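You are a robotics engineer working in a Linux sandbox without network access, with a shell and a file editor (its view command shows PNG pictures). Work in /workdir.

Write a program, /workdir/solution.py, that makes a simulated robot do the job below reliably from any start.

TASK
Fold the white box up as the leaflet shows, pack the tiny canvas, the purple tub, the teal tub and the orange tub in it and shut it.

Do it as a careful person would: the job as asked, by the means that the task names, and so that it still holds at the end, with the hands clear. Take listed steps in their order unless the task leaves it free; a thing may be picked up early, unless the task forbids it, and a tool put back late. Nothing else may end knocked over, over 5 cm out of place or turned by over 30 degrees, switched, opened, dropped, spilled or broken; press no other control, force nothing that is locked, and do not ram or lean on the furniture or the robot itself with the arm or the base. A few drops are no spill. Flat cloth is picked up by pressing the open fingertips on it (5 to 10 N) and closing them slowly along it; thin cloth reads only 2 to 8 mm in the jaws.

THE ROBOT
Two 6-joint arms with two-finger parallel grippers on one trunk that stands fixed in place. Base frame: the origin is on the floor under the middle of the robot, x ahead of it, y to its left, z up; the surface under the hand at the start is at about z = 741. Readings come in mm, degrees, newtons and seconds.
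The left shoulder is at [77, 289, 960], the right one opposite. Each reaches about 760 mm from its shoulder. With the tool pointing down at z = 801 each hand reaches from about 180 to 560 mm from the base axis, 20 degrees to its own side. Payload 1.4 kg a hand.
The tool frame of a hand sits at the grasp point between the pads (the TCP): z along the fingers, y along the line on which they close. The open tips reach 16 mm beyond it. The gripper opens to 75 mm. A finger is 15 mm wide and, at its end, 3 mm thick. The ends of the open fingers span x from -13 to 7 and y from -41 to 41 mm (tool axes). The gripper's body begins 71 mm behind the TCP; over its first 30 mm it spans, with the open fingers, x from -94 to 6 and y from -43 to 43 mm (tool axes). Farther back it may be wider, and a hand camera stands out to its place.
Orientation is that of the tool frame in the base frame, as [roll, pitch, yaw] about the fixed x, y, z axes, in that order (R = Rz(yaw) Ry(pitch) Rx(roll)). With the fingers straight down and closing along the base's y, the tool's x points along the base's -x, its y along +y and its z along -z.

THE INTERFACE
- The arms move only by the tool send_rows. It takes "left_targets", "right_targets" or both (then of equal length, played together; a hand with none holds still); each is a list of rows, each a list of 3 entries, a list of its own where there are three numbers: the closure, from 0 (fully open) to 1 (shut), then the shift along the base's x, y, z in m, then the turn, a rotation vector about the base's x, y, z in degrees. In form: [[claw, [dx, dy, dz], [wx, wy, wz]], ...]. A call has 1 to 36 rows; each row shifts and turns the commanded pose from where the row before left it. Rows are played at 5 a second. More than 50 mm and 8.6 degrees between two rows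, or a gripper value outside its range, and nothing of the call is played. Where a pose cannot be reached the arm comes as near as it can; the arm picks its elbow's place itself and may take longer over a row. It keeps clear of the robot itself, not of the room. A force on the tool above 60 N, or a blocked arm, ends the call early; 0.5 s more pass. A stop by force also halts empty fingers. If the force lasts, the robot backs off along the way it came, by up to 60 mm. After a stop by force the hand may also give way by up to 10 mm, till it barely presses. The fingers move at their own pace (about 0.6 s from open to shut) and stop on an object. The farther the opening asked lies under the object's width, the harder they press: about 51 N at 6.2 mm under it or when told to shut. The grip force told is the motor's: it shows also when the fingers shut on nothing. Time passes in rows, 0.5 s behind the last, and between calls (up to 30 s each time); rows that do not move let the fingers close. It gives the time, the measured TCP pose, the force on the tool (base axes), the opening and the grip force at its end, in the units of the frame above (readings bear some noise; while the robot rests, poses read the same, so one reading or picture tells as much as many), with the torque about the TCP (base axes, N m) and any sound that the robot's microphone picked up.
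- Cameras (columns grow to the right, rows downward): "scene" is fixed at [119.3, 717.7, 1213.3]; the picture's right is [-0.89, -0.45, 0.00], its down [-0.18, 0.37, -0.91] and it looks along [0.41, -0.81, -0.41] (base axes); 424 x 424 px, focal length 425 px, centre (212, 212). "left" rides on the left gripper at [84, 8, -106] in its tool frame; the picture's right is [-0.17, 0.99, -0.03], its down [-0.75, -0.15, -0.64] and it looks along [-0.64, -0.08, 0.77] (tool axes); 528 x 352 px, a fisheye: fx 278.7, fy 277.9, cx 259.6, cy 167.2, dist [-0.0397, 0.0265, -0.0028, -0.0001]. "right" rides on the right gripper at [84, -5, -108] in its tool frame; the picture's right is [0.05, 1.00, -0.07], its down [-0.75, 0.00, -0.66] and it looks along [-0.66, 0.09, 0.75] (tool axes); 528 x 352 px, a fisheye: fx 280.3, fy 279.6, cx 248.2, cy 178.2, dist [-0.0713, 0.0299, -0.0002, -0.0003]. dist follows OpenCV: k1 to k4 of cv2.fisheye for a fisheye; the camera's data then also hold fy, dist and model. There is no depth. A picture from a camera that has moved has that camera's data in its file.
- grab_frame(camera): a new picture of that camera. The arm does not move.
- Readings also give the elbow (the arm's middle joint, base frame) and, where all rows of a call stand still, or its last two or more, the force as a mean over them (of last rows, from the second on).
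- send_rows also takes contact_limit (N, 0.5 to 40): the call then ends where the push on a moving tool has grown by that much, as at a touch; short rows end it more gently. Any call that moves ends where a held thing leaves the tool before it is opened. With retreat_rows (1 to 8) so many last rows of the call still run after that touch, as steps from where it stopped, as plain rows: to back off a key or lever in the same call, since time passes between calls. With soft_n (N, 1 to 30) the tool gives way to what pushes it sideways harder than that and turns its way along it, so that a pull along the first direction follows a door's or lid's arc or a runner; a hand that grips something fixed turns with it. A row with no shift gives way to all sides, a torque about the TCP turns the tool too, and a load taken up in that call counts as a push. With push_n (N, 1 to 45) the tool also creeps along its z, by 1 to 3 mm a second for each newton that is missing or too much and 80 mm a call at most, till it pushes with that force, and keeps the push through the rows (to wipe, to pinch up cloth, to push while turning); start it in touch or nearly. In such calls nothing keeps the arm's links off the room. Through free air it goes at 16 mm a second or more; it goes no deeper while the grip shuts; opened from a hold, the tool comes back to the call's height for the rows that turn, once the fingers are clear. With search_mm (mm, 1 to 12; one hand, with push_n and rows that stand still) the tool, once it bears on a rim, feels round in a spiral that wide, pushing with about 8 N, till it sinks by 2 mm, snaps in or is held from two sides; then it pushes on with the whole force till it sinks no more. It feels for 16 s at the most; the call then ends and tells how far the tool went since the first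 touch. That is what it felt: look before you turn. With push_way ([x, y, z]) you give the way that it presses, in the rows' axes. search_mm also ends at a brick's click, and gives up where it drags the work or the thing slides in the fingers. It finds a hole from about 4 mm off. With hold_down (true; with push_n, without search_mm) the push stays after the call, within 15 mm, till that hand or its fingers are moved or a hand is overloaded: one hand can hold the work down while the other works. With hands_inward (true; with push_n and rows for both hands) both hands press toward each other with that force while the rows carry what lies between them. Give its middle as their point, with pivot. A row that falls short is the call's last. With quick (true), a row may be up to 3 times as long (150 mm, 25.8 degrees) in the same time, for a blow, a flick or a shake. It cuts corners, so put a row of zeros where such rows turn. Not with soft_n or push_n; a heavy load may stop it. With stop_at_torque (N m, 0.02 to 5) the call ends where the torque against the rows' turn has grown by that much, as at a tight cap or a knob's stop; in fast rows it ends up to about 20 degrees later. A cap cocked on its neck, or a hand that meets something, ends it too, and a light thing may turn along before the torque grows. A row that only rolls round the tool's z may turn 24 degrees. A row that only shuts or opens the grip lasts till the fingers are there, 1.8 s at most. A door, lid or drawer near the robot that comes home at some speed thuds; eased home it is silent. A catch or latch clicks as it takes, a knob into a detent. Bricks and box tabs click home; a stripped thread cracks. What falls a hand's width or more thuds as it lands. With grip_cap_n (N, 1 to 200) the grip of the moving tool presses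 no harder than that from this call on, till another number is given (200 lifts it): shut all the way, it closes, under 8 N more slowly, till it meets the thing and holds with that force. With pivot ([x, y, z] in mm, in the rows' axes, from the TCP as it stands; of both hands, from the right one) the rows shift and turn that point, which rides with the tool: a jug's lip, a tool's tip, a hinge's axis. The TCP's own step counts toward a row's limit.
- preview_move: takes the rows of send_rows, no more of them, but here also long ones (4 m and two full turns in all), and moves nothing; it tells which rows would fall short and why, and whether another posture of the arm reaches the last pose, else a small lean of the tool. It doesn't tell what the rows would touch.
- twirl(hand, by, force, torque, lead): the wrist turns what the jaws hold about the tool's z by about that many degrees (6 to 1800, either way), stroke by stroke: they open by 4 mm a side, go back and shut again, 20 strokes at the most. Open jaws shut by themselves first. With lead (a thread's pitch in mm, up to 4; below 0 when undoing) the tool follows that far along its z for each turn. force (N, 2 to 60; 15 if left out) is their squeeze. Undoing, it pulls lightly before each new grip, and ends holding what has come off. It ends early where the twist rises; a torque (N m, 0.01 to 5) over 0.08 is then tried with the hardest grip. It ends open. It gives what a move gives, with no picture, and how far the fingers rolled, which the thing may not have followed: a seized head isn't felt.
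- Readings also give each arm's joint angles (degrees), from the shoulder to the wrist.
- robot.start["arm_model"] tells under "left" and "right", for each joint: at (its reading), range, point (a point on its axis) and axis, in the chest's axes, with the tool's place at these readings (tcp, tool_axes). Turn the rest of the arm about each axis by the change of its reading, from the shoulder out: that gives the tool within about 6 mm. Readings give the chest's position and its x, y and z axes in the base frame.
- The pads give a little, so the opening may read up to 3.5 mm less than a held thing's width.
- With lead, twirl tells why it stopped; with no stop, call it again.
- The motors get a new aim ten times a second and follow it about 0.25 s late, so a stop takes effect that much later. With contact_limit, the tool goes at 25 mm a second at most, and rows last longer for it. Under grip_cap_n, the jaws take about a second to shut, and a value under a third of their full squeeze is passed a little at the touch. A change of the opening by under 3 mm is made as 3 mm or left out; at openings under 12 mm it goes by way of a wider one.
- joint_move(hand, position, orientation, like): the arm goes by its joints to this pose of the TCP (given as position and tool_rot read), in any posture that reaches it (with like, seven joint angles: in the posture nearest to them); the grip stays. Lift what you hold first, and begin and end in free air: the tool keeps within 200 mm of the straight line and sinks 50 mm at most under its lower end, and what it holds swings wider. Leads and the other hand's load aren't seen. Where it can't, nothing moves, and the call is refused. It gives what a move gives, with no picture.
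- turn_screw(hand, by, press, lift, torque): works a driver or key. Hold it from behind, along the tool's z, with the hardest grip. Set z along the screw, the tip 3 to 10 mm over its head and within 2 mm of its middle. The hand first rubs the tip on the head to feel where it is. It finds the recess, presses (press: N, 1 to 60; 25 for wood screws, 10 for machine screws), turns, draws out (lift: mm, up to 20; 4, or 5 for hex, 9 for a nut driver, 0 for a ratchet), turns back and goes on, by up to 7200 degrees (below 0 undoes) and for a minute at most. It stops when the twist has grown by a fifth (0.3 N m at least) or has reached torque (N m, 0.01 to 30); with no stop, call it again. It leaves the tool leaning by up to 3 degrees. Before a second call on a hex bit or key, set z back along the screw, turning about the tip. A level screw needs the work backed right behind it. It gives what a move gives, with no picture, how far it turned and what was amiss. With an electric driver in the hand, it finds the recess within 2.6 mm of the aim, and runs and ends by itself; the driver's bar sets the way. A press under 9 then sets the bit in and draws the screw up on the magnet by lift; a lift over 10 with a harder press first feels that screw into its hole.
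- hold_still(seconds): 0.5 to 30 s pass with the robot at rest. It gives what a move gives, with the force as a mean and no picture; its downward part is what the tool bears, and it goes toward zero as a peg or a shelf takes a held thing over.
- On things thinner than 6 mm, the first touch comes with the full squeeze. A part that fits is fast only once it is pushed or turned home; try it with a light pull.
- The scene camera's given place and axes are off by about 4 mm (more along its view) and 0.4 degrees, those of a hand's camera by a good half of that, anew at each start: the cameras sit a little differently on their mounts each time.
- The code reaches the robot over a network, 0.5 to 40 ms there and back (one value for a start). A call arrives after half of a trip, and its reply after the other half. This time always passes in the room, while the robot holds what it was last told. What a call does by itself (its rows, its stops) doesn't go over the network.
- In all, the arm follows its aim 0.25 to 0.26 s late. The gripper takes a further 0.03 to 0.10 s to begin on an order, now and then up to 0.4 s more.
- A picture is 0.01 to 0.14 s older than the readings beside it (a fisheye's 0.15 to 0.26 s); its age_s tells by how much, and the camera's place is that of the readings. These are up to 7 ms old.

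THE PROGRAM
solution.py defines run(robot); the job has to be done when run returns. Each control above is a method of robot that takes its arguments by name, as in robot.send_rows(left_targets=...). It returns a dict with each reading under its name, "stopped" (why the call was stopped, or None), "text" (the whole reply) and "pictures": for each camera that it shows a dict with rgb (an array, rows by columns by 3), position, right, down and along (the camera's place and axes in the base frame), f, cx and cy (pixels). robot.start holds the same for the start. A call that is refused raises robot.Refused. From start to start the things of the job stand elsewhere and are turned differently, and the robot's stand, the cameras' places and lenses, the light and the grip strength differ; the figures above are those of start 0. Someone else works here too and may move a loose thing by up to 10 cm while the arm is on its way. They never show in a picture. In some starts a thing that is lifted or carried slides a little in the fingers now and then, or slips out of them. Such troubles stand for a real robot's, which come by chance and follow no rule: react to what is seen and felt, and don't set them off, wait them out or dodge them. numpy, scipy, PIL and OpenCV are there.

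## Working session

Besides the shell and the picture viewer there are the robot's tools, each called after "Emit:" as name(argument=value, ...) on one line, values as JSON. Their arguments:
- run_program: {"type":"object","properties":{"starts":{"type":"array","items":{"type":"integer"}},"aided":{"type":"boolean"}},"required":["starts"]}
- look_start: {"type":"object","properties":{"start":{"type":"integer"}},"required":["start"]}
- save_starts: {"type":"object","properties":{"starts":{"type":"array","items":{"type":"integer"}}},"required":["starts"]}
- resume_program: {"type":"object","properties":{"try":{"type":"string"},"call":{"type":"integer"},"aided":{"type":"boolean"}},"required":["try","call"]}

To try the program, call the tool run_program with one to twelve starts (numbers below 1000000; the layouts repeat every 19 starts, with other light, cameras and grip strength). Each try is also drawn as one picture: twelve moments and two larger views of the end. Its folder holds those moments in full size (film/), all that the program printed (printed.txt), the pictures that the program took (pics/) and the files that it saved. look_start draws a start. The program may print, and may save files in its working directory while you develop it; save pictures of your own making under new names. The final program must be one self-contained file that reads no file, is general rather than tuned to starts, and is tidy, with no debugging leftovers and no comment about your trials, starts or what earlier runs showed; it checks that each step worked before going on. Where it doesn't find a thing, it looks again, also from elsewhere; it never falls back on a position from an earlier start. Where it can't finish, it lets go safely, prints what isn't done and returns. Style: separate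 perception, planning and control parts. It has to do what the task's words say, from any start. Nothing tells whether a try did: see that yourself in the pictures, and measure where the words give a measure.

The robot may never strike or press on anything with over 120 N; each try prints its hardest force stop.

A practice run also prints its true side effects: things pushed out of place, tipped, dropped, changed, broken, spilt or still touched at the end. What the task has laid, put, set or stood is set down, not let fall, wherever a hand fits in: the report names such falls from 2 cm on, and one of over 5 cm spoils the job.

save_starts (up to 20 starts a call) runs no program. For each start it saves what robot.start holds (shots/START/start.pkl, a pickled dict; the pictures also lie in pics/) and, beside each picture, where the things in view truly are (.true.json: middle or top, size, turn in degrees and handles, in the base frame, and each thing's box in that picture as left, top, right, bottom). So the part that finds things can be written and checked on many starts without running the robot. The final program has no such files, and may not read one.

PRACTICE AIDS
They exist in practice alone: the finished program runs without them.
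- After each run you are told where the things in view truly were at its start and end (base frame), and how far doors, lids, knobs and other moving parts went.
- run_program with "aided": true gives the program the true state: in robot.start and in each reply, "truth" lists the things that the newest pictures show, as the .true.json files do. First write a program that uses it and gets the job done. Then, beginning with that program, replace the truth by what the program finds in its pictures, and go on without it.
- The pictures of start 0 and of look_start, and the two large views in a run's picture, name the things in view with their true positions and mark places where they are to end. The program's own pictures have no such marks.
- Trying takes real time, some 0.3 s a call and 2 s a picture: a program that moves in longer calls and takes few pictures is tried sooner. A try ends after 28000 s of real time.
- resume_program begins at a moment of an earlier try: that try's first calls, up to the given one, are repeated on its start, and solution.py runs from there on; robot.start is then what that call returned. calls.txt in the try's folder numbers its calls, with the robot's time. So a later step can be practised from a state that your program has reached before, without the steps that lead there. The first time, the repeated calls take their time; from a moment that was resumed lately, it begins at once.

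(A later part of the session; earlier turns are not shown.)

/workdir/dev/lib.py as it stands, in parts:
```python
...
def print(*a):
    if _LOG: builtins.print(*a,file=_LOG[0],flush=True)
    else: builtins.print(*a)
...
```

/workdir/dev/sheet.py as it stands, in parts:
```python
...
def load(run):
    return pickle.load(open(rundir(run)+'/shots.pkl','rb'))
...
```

```bash
cd /workdir/dev && cat mx lg h.py f.py g.py x1.py
```

```text
#!/bin/bash
cd /workdir/dev; cat ../src/[a-d]_*.py h.py "$@" > ../solution.py; python3 dry2.py
#!/usr/bin/env python3
import sys,re
sys.path.insert(0,'/workdir/dev')
from sheet import rundir
s=open(rundir(sys.argv[1] if len(sys.argv)>1 else 'last')+'/log.txt').read()
s=re.sub(r'\n {3,}',' |',s); s=re.sub(r' +',' ',s).replace('[ ','[').replace(' ]',']').replace('. ',' ').replace('.]',']').replace('.0,','').replace('.0]',']')
print(s)

# ---- dev harness
import pickle, builtins, glob, traceback, time
np.set_printoptions(precision=1,suppress=True,linewidth=220)
_LOG=[]
def log(*a):
    if _LOG: builtins.print(*a,file=_LOG[0],flush=True)
    else: builtins.print(*a)
TRUE={'far side':'left side','near side':'right side','far front ear':'left front ear','near front ear':'right front ear','far back ear':'left back ear','near back ear':'right back ear','front':'front wall','top':'wall top','inner':'inner wall','back':'back wall','lid':'lid','flap':'lid flap','far wing':'left lid wing','near wing':'right lid wing'}
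def short(n): return ''.join(w[0] for w in n.split()) if ' ' in n else n
def show(b,names=None): return f"{b.origin} {b.yaw:.1f} "+' '.join(f"{short(n)}={a:.0f}" for n,a in b.angles.items() if abs(a)>0.7 and (names is None or n in names))
class Spy:
    """wraps the robot: counts calls, stores pictures and truth"""
    def __init__(s,r):
        s.r=r; s.start=r.start; s.Refused=r.Refused; s.n=0; s.shots=[]; s.angles={}; s.box=None; s.items={}; s.o=r.start; s.fresh=set(); s.tilt=0; s.tag=''; s.z=None; s.extra=lambda:None; s.note(r.start)
    def note(s,o):
        T={t['name'].replace('white box ',''):t for t in o.get('truth') or []}
        for k,v in TRUE.items():
            if v in T: s.angles[k]=T[v]['now']; s.fresh.add(k)
        for k,t in T.items():
            if 'tub' in k or 'canvas' in k: s.items[k]=t
        if 'white box' in T:
            t=T['white box']; s.tilt=t['tilt']
            if s.z is None or t['foot_top_z'][0]<s.z: s.z=t['foot_top_z'][0]
            b=Box((0,0,0),0,s.angles); A=[vec(0,0,0)];B=[t['centre']]
            for k,v in TRUE.items():
                if v in T and 'wing' not in k and 'ear' not in k: A.append(b.hinge(k)[0]);B.append(T[v]['pivot'])
            A,B=np.array(A)[:,:2],np.array(B)[:,:2]; a,c=A-A.mean(0),B-B.mean(0); y0=wrap(t['yaw']+180)
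            y=atan2(np.sum(a[:,0]*c[:,1]-a[:,1]*c[:,0]),np.sum(a*c)) if len(A)>2 else y0; y=np.clip(y,y0-.5,y0+.5)
            c=np.clip(B.mean(0)-rot_z(y)[:2,:2]@A.mean(0),B[0]-.5,B[0]+.5); s.box=Box((*c,s.z),y,s.angles)
        elif s.box: s.box=s.box.folded(s.angles)
        s.T=T
    def send_rows(s,**k):
        s.n+=1; s.o=o=s.r.send_rows(**k)
        extra=[l for l in o['text'].split('\n') if not l.startswith(('left_','right_','chest','t:')) and 'joints allow' not in l]
        if extra: log(f'#{s.n}',extra)
        return o
    def hold_still(s,**k): s.n+=1; s.o=s.r.hold_still(**k); return s.o
    def preview_move(s,**k): s.n+=1; return s.r.preview_move(**k)
    def grab_frame(s,camera):
        s.n+=1; o=s.r.grab_frame(camera=camera); s.note(o); p=o['pictures'][camera]
        if p: s.shots.append(dict(cam=camera,pic=p,tag=s.tag,n=s.n,o={k:v for k,v in s.o.items() if k not in('pictures','text','truth')},T=s.T,box=s.box and (s.box.origin,s.box.yaw,dict(s.angles)),items=dict(s.items),extra=s.extra()))
        return o
class Dev:
    def __init__(s,robot,start=None,resume=None):
        s.r=Spy(robot); s.H=Hands(s.r); s.marks={}; s.r.extra=lambda:{h:s.H.arms[h].errors.copy() for h in HANDS}
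        if start is not None:
            C=pickle.load(open('/workdir/dev/CAL.pkl','rb'))
            for h in HANDS: s.H.arms[h].errors=C[start,h]['x']
        if resume:
            m=pickle.load(open(glob.glob(f'/workdir/runs/{resume[0]:03d}_start{start}')[0]+'/marks.pkl','rb'))[resume[1]]
            s.H.sent={h:Pose(*m['sent'][h]) for h in HANDS}; s.r.n=resume[1]; s.r.angles=dict(m['box'][2]); s.r.box=Box(*m['box']); s.r.z=m['box'][0][2]
    def look(s,*cams,tag=''):
        s.r.fresh=set(); s.r.tag=tag
        for c in cams or ('scene',): s.r.grab_frame(camera=c)
        b=s.r.box; log(f"   [{len(s.r.shots)-1} #{s.r.n}] {tag}",show(b,s.r.fresh&set(getattr(s,"only",None) or s.r.fresh)),f'TILT {s.r.tilt}' if s.r.tilt else '')
        s.marks[s.r.n]=dict(sent={h:tuple(s.H.sent[h]) for h in HANDS},box=(b.origin,b.yaw,dict(b.angles)),o={k:v for k,v in s.r.o.items() if k not in('pictures','text','truth')}); return b
    def say(s,h,tag='',side=None):
        b=s.r.box; f=lambda p:b.local(p.p+p.R@vec(0,0 if side is None else np.sign(p.R[:,1]@side)*p.gap/2,16))
        log(f"#{s.r.n} t={s.H.reading['t']:.0f} {tag} {h[0]} aim",f(s.H.aim(h)),'at',f(s.H.pose(h)),'F',s.H.force(h)@b.R,'gap',s.H.read(h).gap)
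    def save(s): pickle.dump(s.r.shots,open('shots.pkl','wb')); pickle.dump(s.marks,open('marks.pkl','wb'))
def arm_gap(a,b): return (segment_distance(a[:,None,:3],a[:,None,3:6],b[None,:,:3],b[None,:,3:6])-a[:,None,6]-b[None,:,6]).min()
def body_gap(a,B=(160,785,860)):
    P=a[:,None,:3]+(a[:,None,3:6]-a[:,None,:3])*np.linspace(0,1,5)[:,None]
    return (np.hypot(np.maximum(P[...,0]-B[0],0),np.maximum(np.maximum(B[1]-P[...,2],P[...,2]-B[2]),0))-a[:,None,6]).min()
def point_gap(a,P):
    if not len(P): return 99
    u=a[:,3:6]-a[:,:3]; w=P[:,None]-a[:,:3]; t=np.clip((w*u).sum(-1)/(u*u).sum(-1),0,1); return (norm(w-t[...,None]*u)-a[:,6]).min()
def jway(H,h,goal,start=None):
    arm=H.arms[h]; a=start or H.aim(h); q0,q1=arm.joints(a.p,a.R),arm.joints(goal.p,goal.R); n=int(max(norm(goal.p-a.p)/35,abs(q1-q0).max()/7,norm(turn_of(goal.R@a.R.T))/7))+1
    return [Pose(*arm.chain(q0+(q1-q0)*k/n)[:2],goal.gap) for k in range(1,n+1)]
def hop(H,h,goal,z,rest=1,P=None):
    a=H.aim(h); arm=H.arms[h]; O=np.vstack([H.arms[OTHER[h]].own_bulk(p) for p in (H.aim(OTHER[h]),H.pose(OTHER[h]))]); rng=np.random.default_rng(0); box=H.robot.box
    P=box.points(); P=P[P[:,2]>box.origin[2]+8][::2]
    def clear(p,full=True):
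        C=arm.capsules(p); N=arm.own_bulk(p); c=min(arm_gap(N,O)-5,body_gap(N)-3,(arm.margin(*arm.nominal(p.p,p.R))-1)*10)
        return min(c,point_gap(C,P)-5,(np.minimum(C[:,2],C[:,5])-C[:,6]).min()-box.origin[2]-15) if full else c
    best=None
    for k in range(80):
        z0,z1=(z,z) if k==0 else z+rng.uniform(-15,30+2*k,2)
        up=shifted(a,Z*max(0,z0-a.p[2])); ov=shifted(goal,Z*max(0,z1-goal.p[2])); via=[]
        if k>3 and k%4:
            via=[shifted(p,rng.normal(size=3)*vec(50,60,20)+vec(-15,110*arm.side,15)) for p in [[up],[ov],[up,ov]][k%4-1]]
            if min(arm.margin(p.p,p.R) for p in via)<4: continue
        elif k>3:
            q=(arm.joints(up.p,up.R)+arm.joints(ov.p,ov.R))/2+rng.normal(size=6)*vec(15,12,12,15,15,30)+vec(-15,-10,0,0,0,0); q=np.clip(q,arm.LIMITS[:,0]+6,arm.LIMITS[:,1]-6); via=[Pose(*arm.chain(q)[:2],goal.gap)]
        way=[up]
        for v in via+[ov]: way+=jway(H,h,v,way[-1])
        c=min(clear(p,False) for p in between(a,up,25)+between(goal,ov,25))
        for p in way:
            if best and c<best[0]: break
            c=min(c,clear(p))
        if best is None or c>best[0]: best=(c,way)
        if c>0: break
    if best[0]<0: log('plan hop',h,'clearance',round(best[0]))
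    H.move(h,*best[1],goal,step=45,rest=rest)
def run(robot):
    _LOG.append(open('log.txt','w'))
    st=START if START is not None else {313:0}.get(int(robot.start['left_position'][0]))
    d=Dev(robot,st,RESUME)
    try: main(d,d.H)
    except Exception as e: log('ERR',traceback.format_exc()[-600:] if not isinstance(e,Trouble) else (e,[f.lineno for f in traceback.extract_tb(e.__traceback__)]))
    finally: d.save()
DRY=False
L,Rr='left','right'
WORK=(370,65)
def best_hold(H,h,box,way,pts,gaps=(75,),ob=None,F=10,floor=True):
    arm=H.arms[h]; O=np.vstack([H.arms[OTHER[h]].own_bulk(p) for p in way[::max(1,len(way)//8)]+way[-1:]]); best=None
    P=box.points() if ob is None else ob; P=P[P[:,2]>box.origin[2]+8]; cand=[]
    for (x,y,cost),hd,gap in product(pts,range(-180,180,15),gaps):
        for ln,tw in ([(l,hd) for l in (-30,-15,0,15,30,40)] if gap else [(0,0)]+list(product((15,28),range(0,360,45)))):
            po=tips_at(box.at(x,y,CARD),box.tool(hd,ln,tw),gap); lever=norm((po.R@vec(44,0,182))[:2])
            tips=box.local(po.p+np.array([(0,k*gap/2,16) for k in (-1,1)])@po.R.T)
            cand.append((cost+lever*0.04+floor*max(0,(abs(tips[:,:2])-[74,68]).max()),po,x,y,hd,ln,tw,gap))
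    for cost,po,*info in sorted(cand,key=lambda c:c[0]):
        if best and 15-cost<best[0]: break
        if min(arm.margin(po.p,po.R),arm.margin(po.p+Z*70,po.R))<5: continue
        C=arm.capsules(po); sc=min(arm_gap(arm.own_bulk(po),O)-3,15)-cost
        if best and sc<best[0]: continue
        low=(np.minimum(C[6:,2],C[6:,5])-C[6:,6]).min()-box.origin[2]
        sc=min(sc+cost,body_gap(C),low,point_gap(C,P)+8,arm_gap(arm.own_bulk(arm.pressing(po,-Z*F)),O)-3)-cost
        if best is None or sc>best[0]: best=(sc,po,cost,*info)
    log('plan hold',h,round(best[0]),'cost',round(best[2]),best[3:]); return best[1]
def press(d,H,h,po,F=10):
    hop(H,h,shifted(po,Z*6),po.p[2]+75); H.settle(h,shifted(po,Z*6),within=1.5); po=shifted(H.aim(h),-Z*6); H.move(h,po,H.arms[h].pressing(po,-Z*F),step=5,rest=2); d.say(h,'press'); d.pressed=po
def unpress(H,h,z=75):
    p=H.pose(h)._replace(gap=H.aim(h).gap); H.move(h,p,shifted(p,Z*4),shifted(p,Z*12),shifted(p,Z*z))
def park(H,h,z=870):
    s=H.arms[h].side; hop(H,h,Pose(vec(360,s*330+30,z),tool(0,10),H.aim(h).gap),z-30,rest=0)
def drag(d,H,h=L):
    for k in range(3):
        b=d.look(tag='drag'); goal=b.moved((*WORK,b.origin[2]),0)
        if norm(goal.origin-b.origin)<5 and abs(b.yaw)<1.5: break
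        if k==0: press(d,H,h,tips_at(b.at(0,0,CARD),b.tool(H.arms[h].azimuth(b.origin),10),75),5)
        a=H.aim(h); H.move(h,shifted(turned(a,b.origin,-Z*b.yaw),goal.origin-b.origin),step=10,rest=2); d.say(h,'dragged')
        if DRY: d.r.box=goal
    unpress(H,h)
def side(d,H,s,h,hd,y,lean=7,tops=(125,),F=5):
    b=d.look(tag='side'); name=('far' if s>0 else 'near')+' side'; arm=H.arms[h]
    def P(r,a,gap,fr=0,ft=0,dz=0,fz=0):
        R=b.tool(hd,lean+(s<0)*min(a,120)*0.2,180 if s>0 else 0); out=b.R@X*s; c=b.at(s*(86+r*cos(a)),y,r*sin(a)+0.4+dz); po=pad_at(c,R,gap,out)
        return arm.pressing(po,-(out*cos(a)+Z*sin(a))*fr+(Z*cos(a)-out*sin(a))*ft-Z*fz,c)
    out=b.R@X*s
    way=[P(56,0,60),P(56,0,60,dz=50),P(52,45,60,F,2.5)]+[P(36,a,30,0,3) for a in (90,115,145)]
    ob=np.vstack([b.folded({name:a}).points() for a in (90,145)])
    hold=best_hold(H,OTHER[h],b,way,[(s*x,yy,max(0,-x)*.03+abs(yy-y)*.04) for x in (-55,-35,-15,5) for yy in (-35,-15,0,15,35)],ob=ob)
    park(H,h); press(d,H,OTHER[h],hold,10); hov=P(56,0,60,dz=6); hop(H,h,hov,hov.p[2]+50)
    b=d.look(h,tag='hover'); H.move(h,P(56,0,60,dz=6))
    a0=0
    for k in range(4):
        H.move(h,P(57,0,60,dz=6),rest=1); H.move(h,P(56,0,60,fz=2),step=4,rest=1); dz=-52*sin(a0); H.move(h,P(52,a0,60,F,dz=dz-1.5,fz=3),step=6,rest=1); d.say(h,'pushed',out); H.move(h,P(52,a0,60,F,dz=dz),step=1.5)
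        H.move(h,*[P(52,a,60,F,2.5*min(1,a/30),dz) for a in np.linspace(a0,30 if a0<2 else 55,4)],step=5); d.look(h,tag='lifted')
        H.move(h,P(56,30 if a0<2 else 45,60),P(62,20,60)); b=d.look(h,tag='free')
        a0=b.angles[name] if not DRY else 20
        if a0>12: break
    else: raise Trouble('no lift')
    dep=min(14,52*sin(a0)-3)
    H.move(h,P(58,a0,30,dz=-dep-6*sin(a0)),*[P(52,a,30,3*cos(a),2.5*min(1,(a-a0)/20),-dep) for a in np.linspace(a0,85,7)],step=8); d.say(h,'85',out); d.look(h,tag='85')
    for top in tops:
        H.move(h,*[P(36,a,30,0,3) for a in np.linspace(90,top,4)],step=8,rest=1); H.settle(h,P(36,top,30),most=25); d.say(h,'top',out); d.look(h,tag=f'top {top}')
        H.move(h,*[P(36,a,30) for a in np.linspace(top,80,4)],P(40,45,75),rest=1); d.look(h,tag='rest')
    H.move(h,P(40,45,75,dz=45)); park(H,h); unpress(H,OTHER[h])

def ear(d,H,s,e,h,R,top=145,r=38,z=24):
    b=d.r.box; name=('far' if s>0 else 'near')+(' front ear' if e>0 else ' back ear'); arm=H.arms[h]
    def P(a,f=0,off=5,r=r):
        u=vec(-s*sin(a),e*cos(a),0); n=vec(-s*cos(a),-e*sin(a),0); c=b.at(*(vec(s*90,e*77,z)+u*r-n*off))
        return arm.pressing(tips_at(c,R,0),b.R@n*f)
    return [P(-12)]+[P(a,0.3+a/120) for a in np.linspace(0,top,9)],P(top),[P(a) for a in np.linspace(top,65,5)],name
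def ears(d,H,e,h,specs):
    b=d.look(tag='ears'); E=[ear(d,H,s,e,h,b.tool(*t)) for s,t in specs]
    way=[p for x in E for p in x[0][::3]+[shifted(x[0][0],Z*40)]]
    hold=best_hold(H,OTHER[h],b,way,[(x,-e*y,0) for x in (-20,0,20) for y in (30,50,105,160)],floor=False)
    park(H,h); press(d,H,OTHER[h],hold,10)
    for s,t in specs:
        b=d.look(OTHER[h],tag='ear'); fw,top,bk,name=ear(d,H,s,e,h,b.tool(*t))
        hop(H,h,fw[0],fw[0].p[2]+45); H.move(h,*fw[1:],step=12,rest=1); d.say(h,name); d.look(h,tag='top'); H.settle(h,top,within=2,most=15); d.look(h,tag='top')
        H.move(h,*bk,shifted(bk[-1],Z*45),rest=1); d.look(h,tag='rest')
    park(H,h); d.look(OTHER[h],'scene'); unpress(H,OTHER[h])
WIDTH={'far side':52,'near side':52,'far wing':45.3,'near wing':45.3,'flap':45.2,'top':54.3}
SPEC={'far side':(L,-1,-20),'near side':(L,1,20),'far wing':(Rr,1,16),'near wing':(Rr,-1,-16),'flap':(Rr,1,0),'top':(L,-1,0)}
class Astride:
    def __init__(s,H,b,name,d):
        s.h,s.flip,along=SPEC[name]; s.arm=H.arms[s.h]; o,ax=b.hinge(name); s.u=np.cross(Z,ax); s.az=atan2(s.u[1],s.u[0]); s.w=WIDTH[name]; s.d=d
        s.A=o+ax*along-s.u*(d+3)+Z*0.8
    def pose(s,lean,gap,F=0,at=0):
        R=tool(s.az+90*s.flip,lean,s.az); ey=s.u*cos(lean)+Z*sin(lean); po=Pose(s.A+ey*(3+gap/2)-R[:,2]*16,R,gap)
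        return s.arm.pressing(po,-Z*F,s.A+ey*at) if F else po
    def point(s,a,r):
        E=vec(s.d+3+r*cos(a)+.8*sin(a),r*sin(a)-.8*cos(a)-.8); return norm(E),atan2(E[1],E[0])
    def edge(s,a,depth):
        rho,pol=s.point(a,s.w); return pol-np.degrees(np.arcsin(min(1,depth/rho))),np.sqrt(max(rho**2-depth**2,0))-3
def place(d,H,name,dd,lean,gap,F,at,z=65):
    b=d.look(tag=name); S=Astride(H,b,name,dd); h=S.h
    hov=shifted(S.pose(lean,gap),Z*5)
    if z: hop(H,h,hov,hov.p[2]+z)
    else: H.move(h,hov,rest=1)
    H.settle(h,hov,within=1.2); H.move(h,shifted(H.aim(h),-Z*6),S.pose(lean,gap,F,at),step=5,rest=1); d.say(h,'placed',-S.u)
    S.rep=lambda t:d.look(h,tag=f"{t} gap {H.read(h).gap} f {H.reading[h+'_grip_force']} Fz {H.force(h)[2]:.0f} pin {(H.pose(h).p+H.pose(h).R@vec(0,-np.sign(H.pose(h).R[:,1]@S.u)*(H.read(h).gap/2+3),16)-S.A)@np.c_[S.u,Z]}")
    return S
def angle(b,name): return b.angles[name]+(name=='top')*b.angles['inner']
def soft(H,h,*ps,**k):
    try: H.move(h,*ps,**k)
    except Trouble as e:
        if 'left the tool' not in str(e): raise
def lift(d,H,name,F=18,dd=0,top=40,cap=200,z=65):
    w=WIDTH[name]+dd; S=place(d,H,name,dd,-1.5,w+4,F,w/2,z); h=S.h
    H.move(h,S.pose(-1.5,w,F,w/2)._replace(gap=w-3),rest=1,grip_cap_n=cap); S.rep('closed')
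    soft(H,h,*[S.pose(l,w,F)._replace(gap=w-3) for l in np.linspace(0,top,7)],rest=1); S.rep('top')
    H.move(h,S.pose(top,w+8,F),S.pose(top*.6,70,F),S.pose(4,75,F),S.pose(4,75,1),shifted(S.pose(4,75),Z*5)); return angle(S.rep('open'),name)
def most_lean(S,F):
    for top in range(56,28,-4):
        if min(S.arm.margin(*S.arm.nominal(*S.pose(top,g,F)[:2])) for g in (30,60))>3: return top
    return 28
def stroke(d,H,name,a0,goal,F=18,z=0,hold=10):
    w=WIDTH[name]; S=place(d,H,name,min(w+3,70-w*cos(a0)),0,75,F,0,z); h=S.h; top=most_lean(S,F)
    rho,pol=S.point(a0,w); dep=rho*sin(pol); way=[]
    for a in np.arange(a0,150,6.):
        l,g=S.edge(a,dep-np.clip((a-max(a0,50))/3.5,0,9))
        if l>top or a>90+l or a>goal: break
        way.append(S.pose(l,g,F)._replace(gap=g-np.clip((70-a)/10,0,3))); last=(a,l,g)
    full=a>90+l-3 and last[0]<goal
    if full:
        r=(S.d+3)*sin(last[1])
        for a in np.linspace(last[0],goal,5)[1:]:
            rho,l=S.point(a,r); way.append(S.pose(l,rho-3,F+3,rho*0.3*(a-90)/75)); last=(a,l,rho-3,r)
    soft(H,h,way[0],*way,rest=hold if full else 1,grip_cap_n=200); S.rep(f'top {np.round(last)}')
    H.move(h,*[S.pose(l,g,F) for l,g in zip(np.linspace(max(last[1],30),20,6),np.linspace(last[2]+4,75,6))],S.pose(1,75,F),S.pose(1,75,1),shifted(S.pose(1,75),Z*5)); return angle(d.look(h),name) if not DRY else .56*(last[0]-12)
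def finish(d,H,name,goal,need,z=65):
    a=angle(d.r.box,name)
    for t in range(6):
        if a>=need: break
        a=stroke(d,H,name,a,goal,z=z*(t==0))
    h=SPEC[name][0]; H.move(h,shifted(H.aim(h),Z*65))
def ear(d,H,name,h,flip,goal=155,a_s=35):
    b=d.look(tag=name); s=1 if 'far' in name else -1; e=1 if 'front' in name else -1; sn=name.split()[0]+' side'; arm=H.arms[h]
    def P(a,side,gap):
        return Pose(b.folded({name:a,sn:side}).on(name,(s*136.8,e*110,.8)),b.tool(e*(s*max(a,a_s)-90*flip),12*(s>0),0),gap)
    a0,s0=b.angles[name],b.angles[sn]
    over=shifted(P(a0,s0,60),Z*30); hop(H,h,over,over.p[2]+20); H.move(h,P(a0,s0,60),P((a0+a_s)/2,s0,30),P(a_s,85,0),step=15,rest=2); log('gap',H.read(h).gap)
    A=[a for a in np.linspace(a_s,goal,12)]; n=next((i for i,a in enumerate(A) if arm.margin(*arm.nominal(*P(a,88,0)[:2]))<3),12); A=A[:n]
    soft(H,h,*[P(a,88,0) for a in A],rest=8); d.look(h,tag=f'top {A[-1]:.0f} {H.read(h).gap} {H.force(h)}')
    back=.58*(A[-1]-12); soft(H,h,*[P(a,86,0) for a in np.linspace(A[-1],back+10,5)]); H.grip(h,30); H.move(h,shifted(H.aim(h),Z*40)); d.look(h,tag='rest')
def hold(d,H,h,y,lean=25,x=0):
    b=d.look(); press(d,H,h,tips_at(b.at(x,y,CARD),b.tool(0,lean,-90*H.arms[h].side),0),15)
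def front(d,H,h=L,ff=80):
    b=d.look(tag='front'); m0=angle(b,'top')
    def P(f,m,back=0):
        t=max(min(14,(m-m0)*.4),m-102); c=b.folded({'front':f,'top':t,'inner':m-t}); n=-c.frame('inner')[0][:,2]
        T=c.on('inner',(0,186,0))+b.R@vec(0,back,-10) if f+m<70 else c.on('inner',(0,169,0))+n*np.interp(f+m,(70,160),(3.5,0))
        T[2]=max(T[2],b.origin[2]+6); lean=np.interp(f+m,(70,160,230,268),(40,15,12,0)); t=b.local(T)
        gap=0 if m<100 else min(70,(81+np.interp(m,(110,140),(8,0))-t[1])/cos(lean))
        if f>50 and m<100: gap=60
        return H.arms[h].pressing(pad_at(T,b.tool(0,lean,-90),gap,-b.R@Y),-b.R@vec(0,cos(f),sin(f))*min(2,(m-m0)/8),T)
    st=P(0,m0,20); hop(H,h,st,st.p[2]+60); H.settle(h,st,within=1.5); H.move(h,P(0,m0),step=8); d.look(h,tag='under')
    last=(0,m0)
    for nxt in ((10,70),(45,74),(ff,74),(ff,95),(ff,110),(ff+2,125),(ff+5,140),(90,160),(90,178)):
        soft(H,h,*[P(*fm) for fm in np.linspace(last,nxt,4)[1:]],step=10); last=nxt; d.look(OTHER[h],tag=f'{nxt} {H.force(h)} {H.read(h).gap}')
        if H.force(h)[2]>25: raise Trouble('jam')
    H.grip(h,0,rest=3); d.look(h,OTHER[h],tag=f'pinch {H.read(h).gap}')
    H.move(h,H.arms[h].pressing(H.pose(h)._replace(gap=0),-Z*22),step=4,rest=2); d.look(h,OTHER[h],tag=f'down {H.read(h).gap} {H.force(h)}'); H.move(h,H.pose(h)._replace(gap=0))
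    H.grip(h,40); H.move(h,shifted(H.aim(h),Z*65)); d.look(h,OTHER[h],tag='rest')
START=11; RESUME=(29,285)
def main(d,H):
    d.only=['top','inner']
    a=lift(d,H,'top',top=46,dd=-3)+12*DRY; a=stroke(d,H,'top',a,90); H.move(L,shifted(H.aim(L),Z*50))
    d.only=[n for n in PANELS if 'side' in n or 'back' in n]
    hold(d,H,L,110,10); ear(d,H,'far back ear',Rr,1,140); ear(d,H,'near back ear',Rr,-1,140); unpress(H,L)
    d.only=[n for n in PANELS if 'side' in n or 'front' in n]+['top','inner']
    hold(d,H,Rr,-165); ear(d,H,'far front ear',L,1,130); ear(d,H,'near front ear',L,-1,130); unpress(H,Rr)
    hold(d,H,Rr,-38,15,-20); front(d,H)
    d.only=None; d.look('scene',L,Rr)
```

View /workdir/start0/pics/000_scene.png

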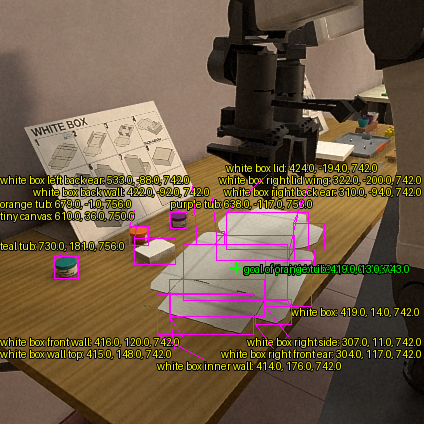

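```bash
cd /workdir/dev && ./lg 33 | tail -60; cat sheet.py z.py o.py dry2.py k3.py; ls ../v
```

```text
 [0 #286] top [371 64.6 747] 3.0 
#290 t=359 placed l aim [7.1 140.4 -9.1] at [-3.1 136.2 2.2] F [-1.2 1.2 17.4] gap 54.9 |[1 #292] closed gap 51.0 f 16.2 Fz 19 pin [0.6 0.6] [371.3 65.3 747] 3.2 |[2 #294] top gap 49.6 f 8.2 Fz 16 pin [4.8 3.1] [371.3 65.3 747] 3.2 top=6 inner=44 |[3 #296] open gap 75.0 f 0.0 Fz -1 pin [0.3 5.9] [371.3 65.3 747] 3.2 inner=17 |[4 #297] top [371.3 65.3 747] 3.2 inner=17 
#300 t=369 placed l aim [6.1 130.7 -11.6] at [-3.1 112.7 2] F [1.6 -1 23.1] gap 75.0 |[5 #302] top [77 51 59] gap 57.5 f 0.1 Fz 18 pin [7.2 3.3] [372.8 49.8 747] 2.7 top=2 inner=28 |[6 #304] [371.7 49.2 747] 2.8 top=1 inner=28 |[7 #306] [371.7 49.2 747] 2.8 fs=70 ns=77 
#310 t=382 press l aim [2.2 119.8 -10.2] at [-1.6 109.3 1.7] F [0.4 0.3 19.5] gap 0.0 |[8 #311] far back ear [371.7 49.2 747] 2.8 fs=70 ns=77 
gap 2.7 |[9 #315] top 140 2.2 [-4.2 1.7 4.1] [369.4 47.8 747] 1.5 fs=90 fbe=138 ns=77 |[10 #319] rest [369.3 47.9 747] 1.6 fs=78 fbe=75 ns=77 |[11 #320] near back ear [369.3 47.9 747] 1.6 fs=78 fbe=75 ns=77 
gap 2.0 |[12 #324] top 140 2.0 [1.6 6.1 9.2] [367.8 48.6 747] 0.9 fs=78 fbe=75 ns=83 nbe=138 |[13 #328] rest [367.8 48.6 747] 0.9 fs=78 fbe=75 ns=78 nbe=75 |[14 #330] [367.6 48.6 747] 1.1 top=1 inner=28 ffe=-1 ns=78 
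#333 t=422 press r aim [2.5 -190.5 -16.5] at [-2.9 -164.1 3] F [0.2 0.2 21.7] gap 0.0 |[15 #334] far front ear [367.6 48.6 747] 1.1 top=1 inner=28 ffe=-1 
gap 2.7 |[16 #338] top 130 1.5 [-1.7 -3.8 6.8] [369 49 747] 0.8 front=2 top=1 fs=92 ffe=129 TILT 2 |[17 #342] rest [369 49.5 747] 0.8 fs=78 ffe=70 |[18 #343] near front ear [369 49.5 747] 0.8 fs=78 ffe=70 
gap 1.5 |[19 #347] top 130 1.0 [-0 -2.1 4.5] [367 49.3 747] 1.3 front=2 top=1 ns=87 nfe=129 TILT 2 |[20 #351] rest [367 49.5 747] 1.4 front=1 ns=78 nfe=70 |[21 #353] [367 49.5 747] 1.3 front=1 top=1 inner=28 ns=78 nfe=70 
#356 t=463 press r aim [-19 -60.4 -16.2] at [-23.8 -36.4 0.7] F [0.3 -0.6 22.8] gap 0.0 |[22 #357] front [367 49.4 747] 1.3 front=1 top=1 inner=28 fs=78 ffe=70 ns=78 nfe=70 |[23 #361] under [367 49.5 747] 1.3 front=1 top=1 inner=28 fs=78 ffe=70 ns=78 nfe=70 |[24 #363] (10, 70) [0.2 2.5 0.8] 0.0 [367 49.3 747] 1.3 front=6 top=11 inner=64 fs=78 ffe=70 ns=78 nfe=70 |[25 #365] (45, 74) [-1.7 2.3 -0.2] 0.0 [367 49.4 747] 1.3 front=35 top=12 inner=71 fs=77 ffe=70 ns=78 nfe=70 |[26 #367] (80, 74) [-0.7 1.5 1.4] 60.1 [367.1 49.2 747] 1.3 front=68 top=12 inner=75 fs=71 ffe=86 ns=71 nfe=86 |[27 #369] (80, 95) [-1.1 0.1 4.9] 60.3 [367 49.3 747] 1.3 front=80 top=11 inner=75 fs=72 ffe=104 ns=72 nfe=104 |[28 #371] (80, 110) [0 -1 10.1] 35.6 [367 49.2 747] 1.4 front=90 top=8 inner=77 fs=76 ffe=116 ns=76 nfe=116 |[29 #373] (82, 125) [0.6 3.5 19.4] 31.1 [366.9 49.3 747] 1.4 front=95 top=8 inner=80 fs=82 ffe=121 ns=82 nfe=121 |[30 #375] (85, 140) [1.1 10.7 29.4] 30.1 [366.9 49.4 747] 1.4 front=94 inner=88 fs=82 ffe=121 ns=82 nfe=120 
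ERR (Trouble('jam'), [528, 698, 686])

import sys,pickle,cv2,numpy as np,glob
def load(run):
    return pickle.load(open(rundir(run)+'/shots.pkl','rb'))
def rundir(run):
    run=str(run); r,_,st=run.partition(':')
    if r=='last': r=max(int(s.split('/')[-1].split('_')[0]) for s in glob.glob('/workdir/runs/*'))
    return sorted(glob.glob(f'/workdir/runs/{int(r):03d}_start{st or "*"}'))[0]
def tile(ims,cols):
    H=max(i.shape[0] for i in ims);W=max(i.shape[1] for i in ims)
    rows=(len(ims)+cols-1)//cols; out=np.zeros((rows*H,cols*W,3),np.uint8)
    for k,i in enumerate(ims): out[k//cols*H:k//cols*H+i.shape[0],k%cols*W:k%cols*W+i.shape[1]]=i
    return out
if __name__=='__main__':
    S=load(sys.argv[1]); sel=eval(sys.argv[2]) if len(sys.argv)>2 and sys.argv[2]!='all' else range(len(S)); sc=float(sys.argv[3]) if len(sys.argv)>3 else 1
    ims=[]
    for k in [k for k in sel if k<len(S)]:
        s=S[k]; im=s['pic']['rgb'][:,:,::-1]
        if s['cam']!='scene': im=im[::-1,::-1]
        else: im=im[72:]
        im=(255*(im/255.)**0.8).astype(np.uint8)
        im=cv2.resize(im,None,fx=sc,fy=sc,interpolation=cv2.INTER_CUBIC if sc>1 else cv2.INTER_AREA)
        cv2.putText(im,f"{k} #{s['n']} {s['cam']} {s['tag']}",(4,14),0,0.5,(0,255,255),1); ims.append(im)
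    cv2.imwrite('/workdir/v/s.png',tile(ims,min(len(ims),max(1,int(1600/(528*sc))))))
import pickle,sys,cv2,numpy as np
from sheet import rundir
S=pickle.load(open(rundir(sys.argv[1])+'/shots.pkl','rb')); out=[]
for i,x0,y0,x1,y1 in eval(sys.argv[2]):
    im=(S[i]['pic']['rgb'] if S[i]['cam']=='scene' else S[i]['pic']['rgb'][::-1,::-1])[y0:y1,x0:x1,::-1]; k=float(sys.argv[3])/im.shape[0]; out.append(cv2.resize(im,(int(im.shape[1]*k),int(sys.argv[3])),interpolation=cv2.INTER_CUBIC))
cv2.imwrite('/workdir/v/s.png',np.hstack(out))
import glob
for _f in sorted(glob.glob('/workdir/src/[a-d]_*.py'))+['/workdir/dev/h.py','/workdir/dev/f.py']: exec(compile(open(_f).read(),_f,'exec'))
class _R: start=pickle.load(open('/workdir/shots/11/start.pkl','rb'))
H=Hands(_R)
import sys,os,pickle,json,glob,numpy as np
g={}; exec(compile(open('/workdir/solution.py').read(),'/workdir/solution.py','exec'),g); globals().update({k:v for k,v in g.items() if not k.startswith('__')})
class Fake:
    class Refused(Exception): pass
    def __init__(s,o,sent=None):
        s.start=o; s.o=dict(o); s.n=0; s.H=Hands(s); s.S={h:Pose(*(sent or s.H.sent)[h]) for h in HANDS}
    def send_rows(s,left_targets=None,right_targets=None,**k):
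        s.n+=1; T=dict(left=left_targets,right=right_targets); w=bd=99
        for i in range(len(left_targets or right_targets)):
            for h in HANDS:
                if T[h]: c,d,r=T[h][i]; s.S[h]=Pose(s.S[h].p+vec(*d)*1000,rot(r)@s.S[h].R,75*(1-c))
            C=[s.H.arms[h].capsules(s.S[h]) for h in HANDS]; w=min(w,arm_gap(*C)); bd=min(bd,*map(body_gap,C))
        if w<3 or bd<6: print('call',s.n,'arm gap %.0f'%w,'body %.0f'%bd,s.S['left'].p,s.S['right'].p)
        for h in HANDS: s.o[h+'_position']=list(s.S[h].p); s.o[h+'_tool_rot']=list(Rotation.from_matrix(s.S[h].R).as_euler('xyz',degrees=True)); s.o[h+'_finger_gap']=s.S[h].gap
        s.o['text']='t:'; s.o['stopped']=None; return dict(s.o)
    def grab_frame(s,camera): s.n+=1; return dict(pictures={camera:None})
    def hold_still(s,seconds): s.n+=1; return dict(s.o)
sent=None; a=START or 0
if RESUME:
    m=pickle.load(open(glob.glob(f'/workdir/runs/{RESUME[0]:03d}_start{a}')[0]+'/marks.pkl','rb'))[RESUME[1]]; o=m['o']; sent=m['sent']
else:
    o=pickle.load(open(f'/workdir/shots/{a}/start.pkl','rb')); o['truth']=json.load(open(f'/workdir/shots/{a}/pics/000_scene.true.json'))['things']
os.makedirs('/tmp/dry',exist_ok=True); os.chdir('/tmp/dry'); g['DRY']=True; f=Fake(o,sent); f.n=RESUME[1] if RESUME else 0; run(f); t=open('log.txt').read(); print('calls',f.n,t[t.find('ERR'):] if 'ERR' in t else '',*[l for l in t.split('\n') if l.startswith('plan')],sep='\n')
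from o import *
import sys
r=glob.glob(f'/workdir/runs/{sys.argv[1]}_*')[0]; S=pickle.load(open(r+'/shots.pkl','rb')); M=pickle.load(open(r+'/marks.pkl','rb')); h='left'
for s in S[2:]:
    H.reading=s['o']; H.sent={k:Pose(*v) for k,v in M[s['n']]['sent'].items()}; H.arms[h].errors=s['extra'][h]; b=Box(*s['box'])
    f=lambda p:p.p+p.R@vec(0,-p.gap/2-3,16)
    R,t=b.frame('inner'); T=f(H.pose(h)); print(s['tag'][:9],'aim',b.local(f(H.aim(h))),'at',b.local(T),'on panel',(T-t)@R-vec(0,136.3,0))
leaf0.png
left0.png
right0.png
s.png
s1.png
scenes0.png
scenes1.png
top.png
```

View /workdir/v/leaf0.png

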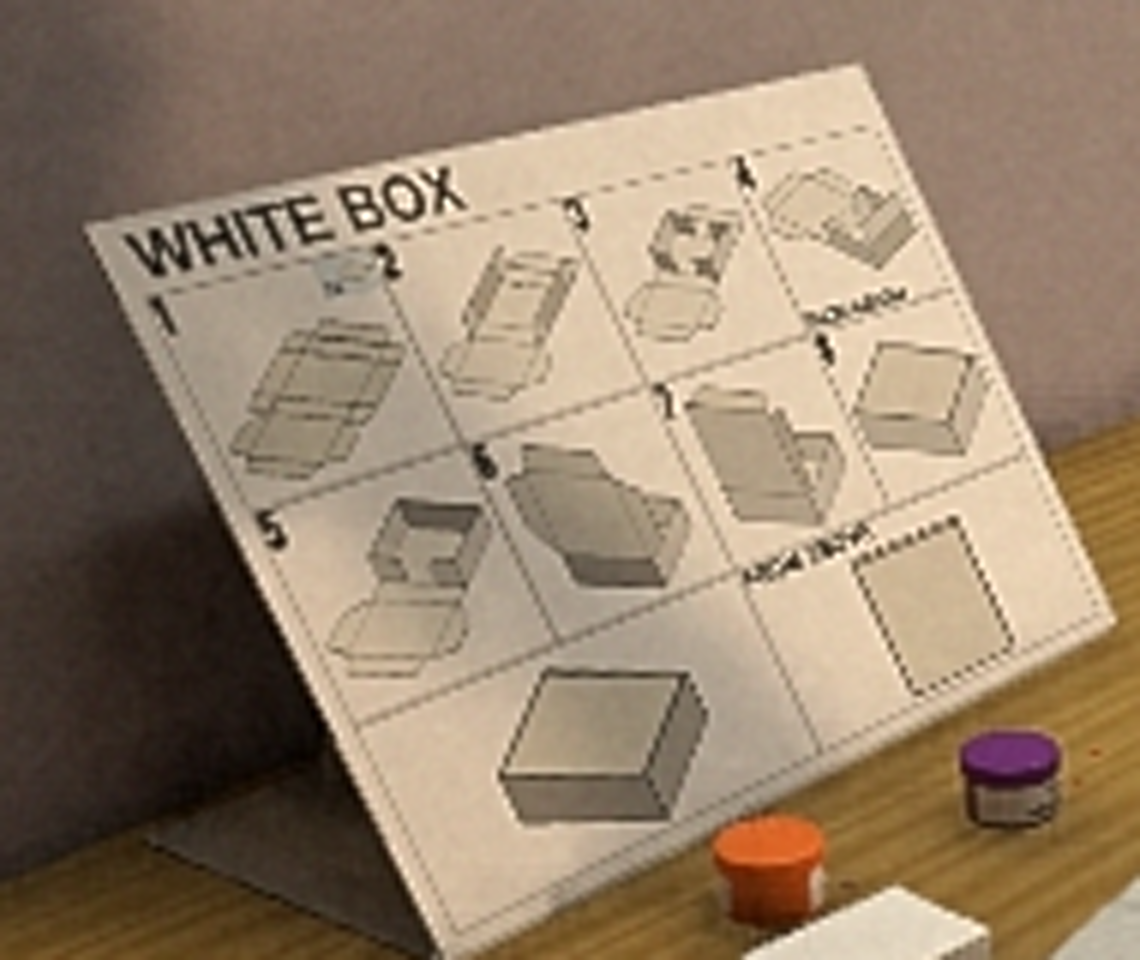

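```bash
cd /workdir/dev && python3 sheet.py 33 "[22,25,26,27,28,30]" 1; python3 - <<'E'
import json
T=json.load(open('/workdir/shots/0/pics/000_scene.true.json'))
print({k:v for k,v in T.items() if k!='things'})
for t in T['things']: print(t)
E
```

```text
{'time_s': 0.0}
{'name': 'white box', 'centre': [419.0, 14.0, 742.0], 'size': [172.0, 159.0, 2.0], 'yaw': -178.0, 'tilt': 0, 'foot_top_z': [741.0, 743.0], 'box': [183, 244, 287, 300]}
{'name': 'tiny canvas', 'centre': [610.0, 36.0, 750.0], 'size': [76.0, 54.0, 18.0], 'yaw': 74.0, 'tilt': 0, 'foot_top_z': [741.0, 759.0], 'box': [134, 238, 175, 264]}
{'name': 'white box inside', 'top': [419.0, 13.0, 743.0], 'size': [146.0, 126.0], 'yaw': -178.0}
{'name': 'purple tub', 'centre': [638.0, -117.0, 756.0], 'size': [43.0, 43.0, 29.0], 'yaw': -65.0, 'tilt': 0, 'foot_top_z': [741.0, 770.0], 'box': [170, 212, 187, 228]}
{'name': 'teal tub', 'centre': [730.0, 181.0, 756.0], 'size': [43.0, 43.0, 29.0], 'yaw': -159.0, 'tilt': 0, 'foot_top_z': [741.0, 770.0], 'box': [54, 256, 78, 278]}
{'name': 'orange tub', 'centre': [679.0, -1.0, 756.0], 'size': [43.0, 43.0, 29.0], 'yaw': 34.0, 'tilt': 0, 'foot_top_z': [741.0, 770.0], 'box': [129, 226, 148, 245]}
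{'name': 'white box right back ear', 'centre': [310.0, -94.0, 742.0], 'handles': [[315.0, -115.0, 742.0]], 'moves': 'turns', 'axis': [-1.0, -0.03, 0.0], 'pivot': [308.0, -66.0, 742.0], 'now': 0.0, 'shut_open': [90.0, 0.0], 'box': [289, 249, 314, 265]}
{'name': 'white box right lid wing', 'centre': [322.0, -200.0, 742.0], 'handles': [[305.0, -213.0, 742.0]], 'moves': 'turns', 'axis': [-0.03, 1.0, 0.0], 'pivot': [342.0, -196.0, 742.0], 'now': 0.0, 'shut_open': [90.0, 0.0], 'box': [293, 223, 324, 249]}
{'name': 'white box back wall', 'centre': [422.0, -92.0, 742.0], 'moves': 'turns', 'axis': [-1.0, -0.03, 0.0], 'pivot': [421.0, -66.0, 742.0], 'now': -0.0, 'shut_open': [90.0, 0.0], 'box': [216, 235, 294, 260]}
{'name': 'white box right side', 'centre': [307.0, 11.0, 742.0], 'moves': 'turns', 'axis': [-0.03, 1.0, 0.0], 'pivot': [333.0, 12.0, 742.0], 'now': -0.0, 'shut_open': [90.0, 0.0], 'box': [265, 260, 311, 306]}
{'name': 'white box right front ear', 'centre': [304.0, 117.0, 742.0], 'handles': [[307.0, 140.0, 742.0]], 'moves': 'turns', 'axis': [1.0, 0.03, 0.0], 'pivot': [304.0, 88.0, 742.0], 'now': -0.0, 'shut_open': [90.0, 0.0], 'box': [255, 299, 291, 324]}
{'name': 'white box lid', 'centre': [424.0, -194.0, 742.0], 'moves': 'turns', 'axis': [-1.0, -0.03, 0.0], 'pivot': [422.0, -118.0, 742.0], 'now': 0.0, 'shut_open': [90.0, 0.0], 'box': [226, 212, 308, 249]}
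{'name': 'white box front wall', 'centre': [416.0, 120.0, 742.0], 'moves': 'turns', 'axis': [1.0, 0.03, 0.0], 'pivot': [416.0, 94.0, 742.0], 'now': -0.0, 'shut_open': [90.0, 0.0], 'box': [169, 279, 264, 316]}
{'name': 'white box wall top', 'centre': [415.0, 148.0, 742.0], 'moves': 'turns', 'axis': [1.0, 0.03, 0.0], 'pivot': [415.0, 146.0, 742.0], 'now': -0.0, 'shut_open': [90.0, 0.0], 'box': [170, 293, 253, 316]}
{'name': 'white box inner wall', 'centre': [414.0, 176.0, 742.0], 'handles': [[414.0, 194.0, 742.0]], 'moves': 'turns', 'axis': [1.0, 0.03, 0.0], 'pivot': [415.0, 150.0, 742.0], 'now': -0.0, 'shut_open': [90.0, 0.0], 'box': [157, 294, 253, 334]}
{'name': 'white box left back ear', 'centre': [533.0, -88.0, 742.0], 'handles': [[523.0, -109.0, 742.0]], 'moves': 'turns', 'axis': [-1.0, -0.03, 0.0], 'pivot': [533.0, -60.0, 742.0], 'now': 0.0, 'shut_open': [90.0, 0.0], 'box': [196, 231, 224, 244]}
```

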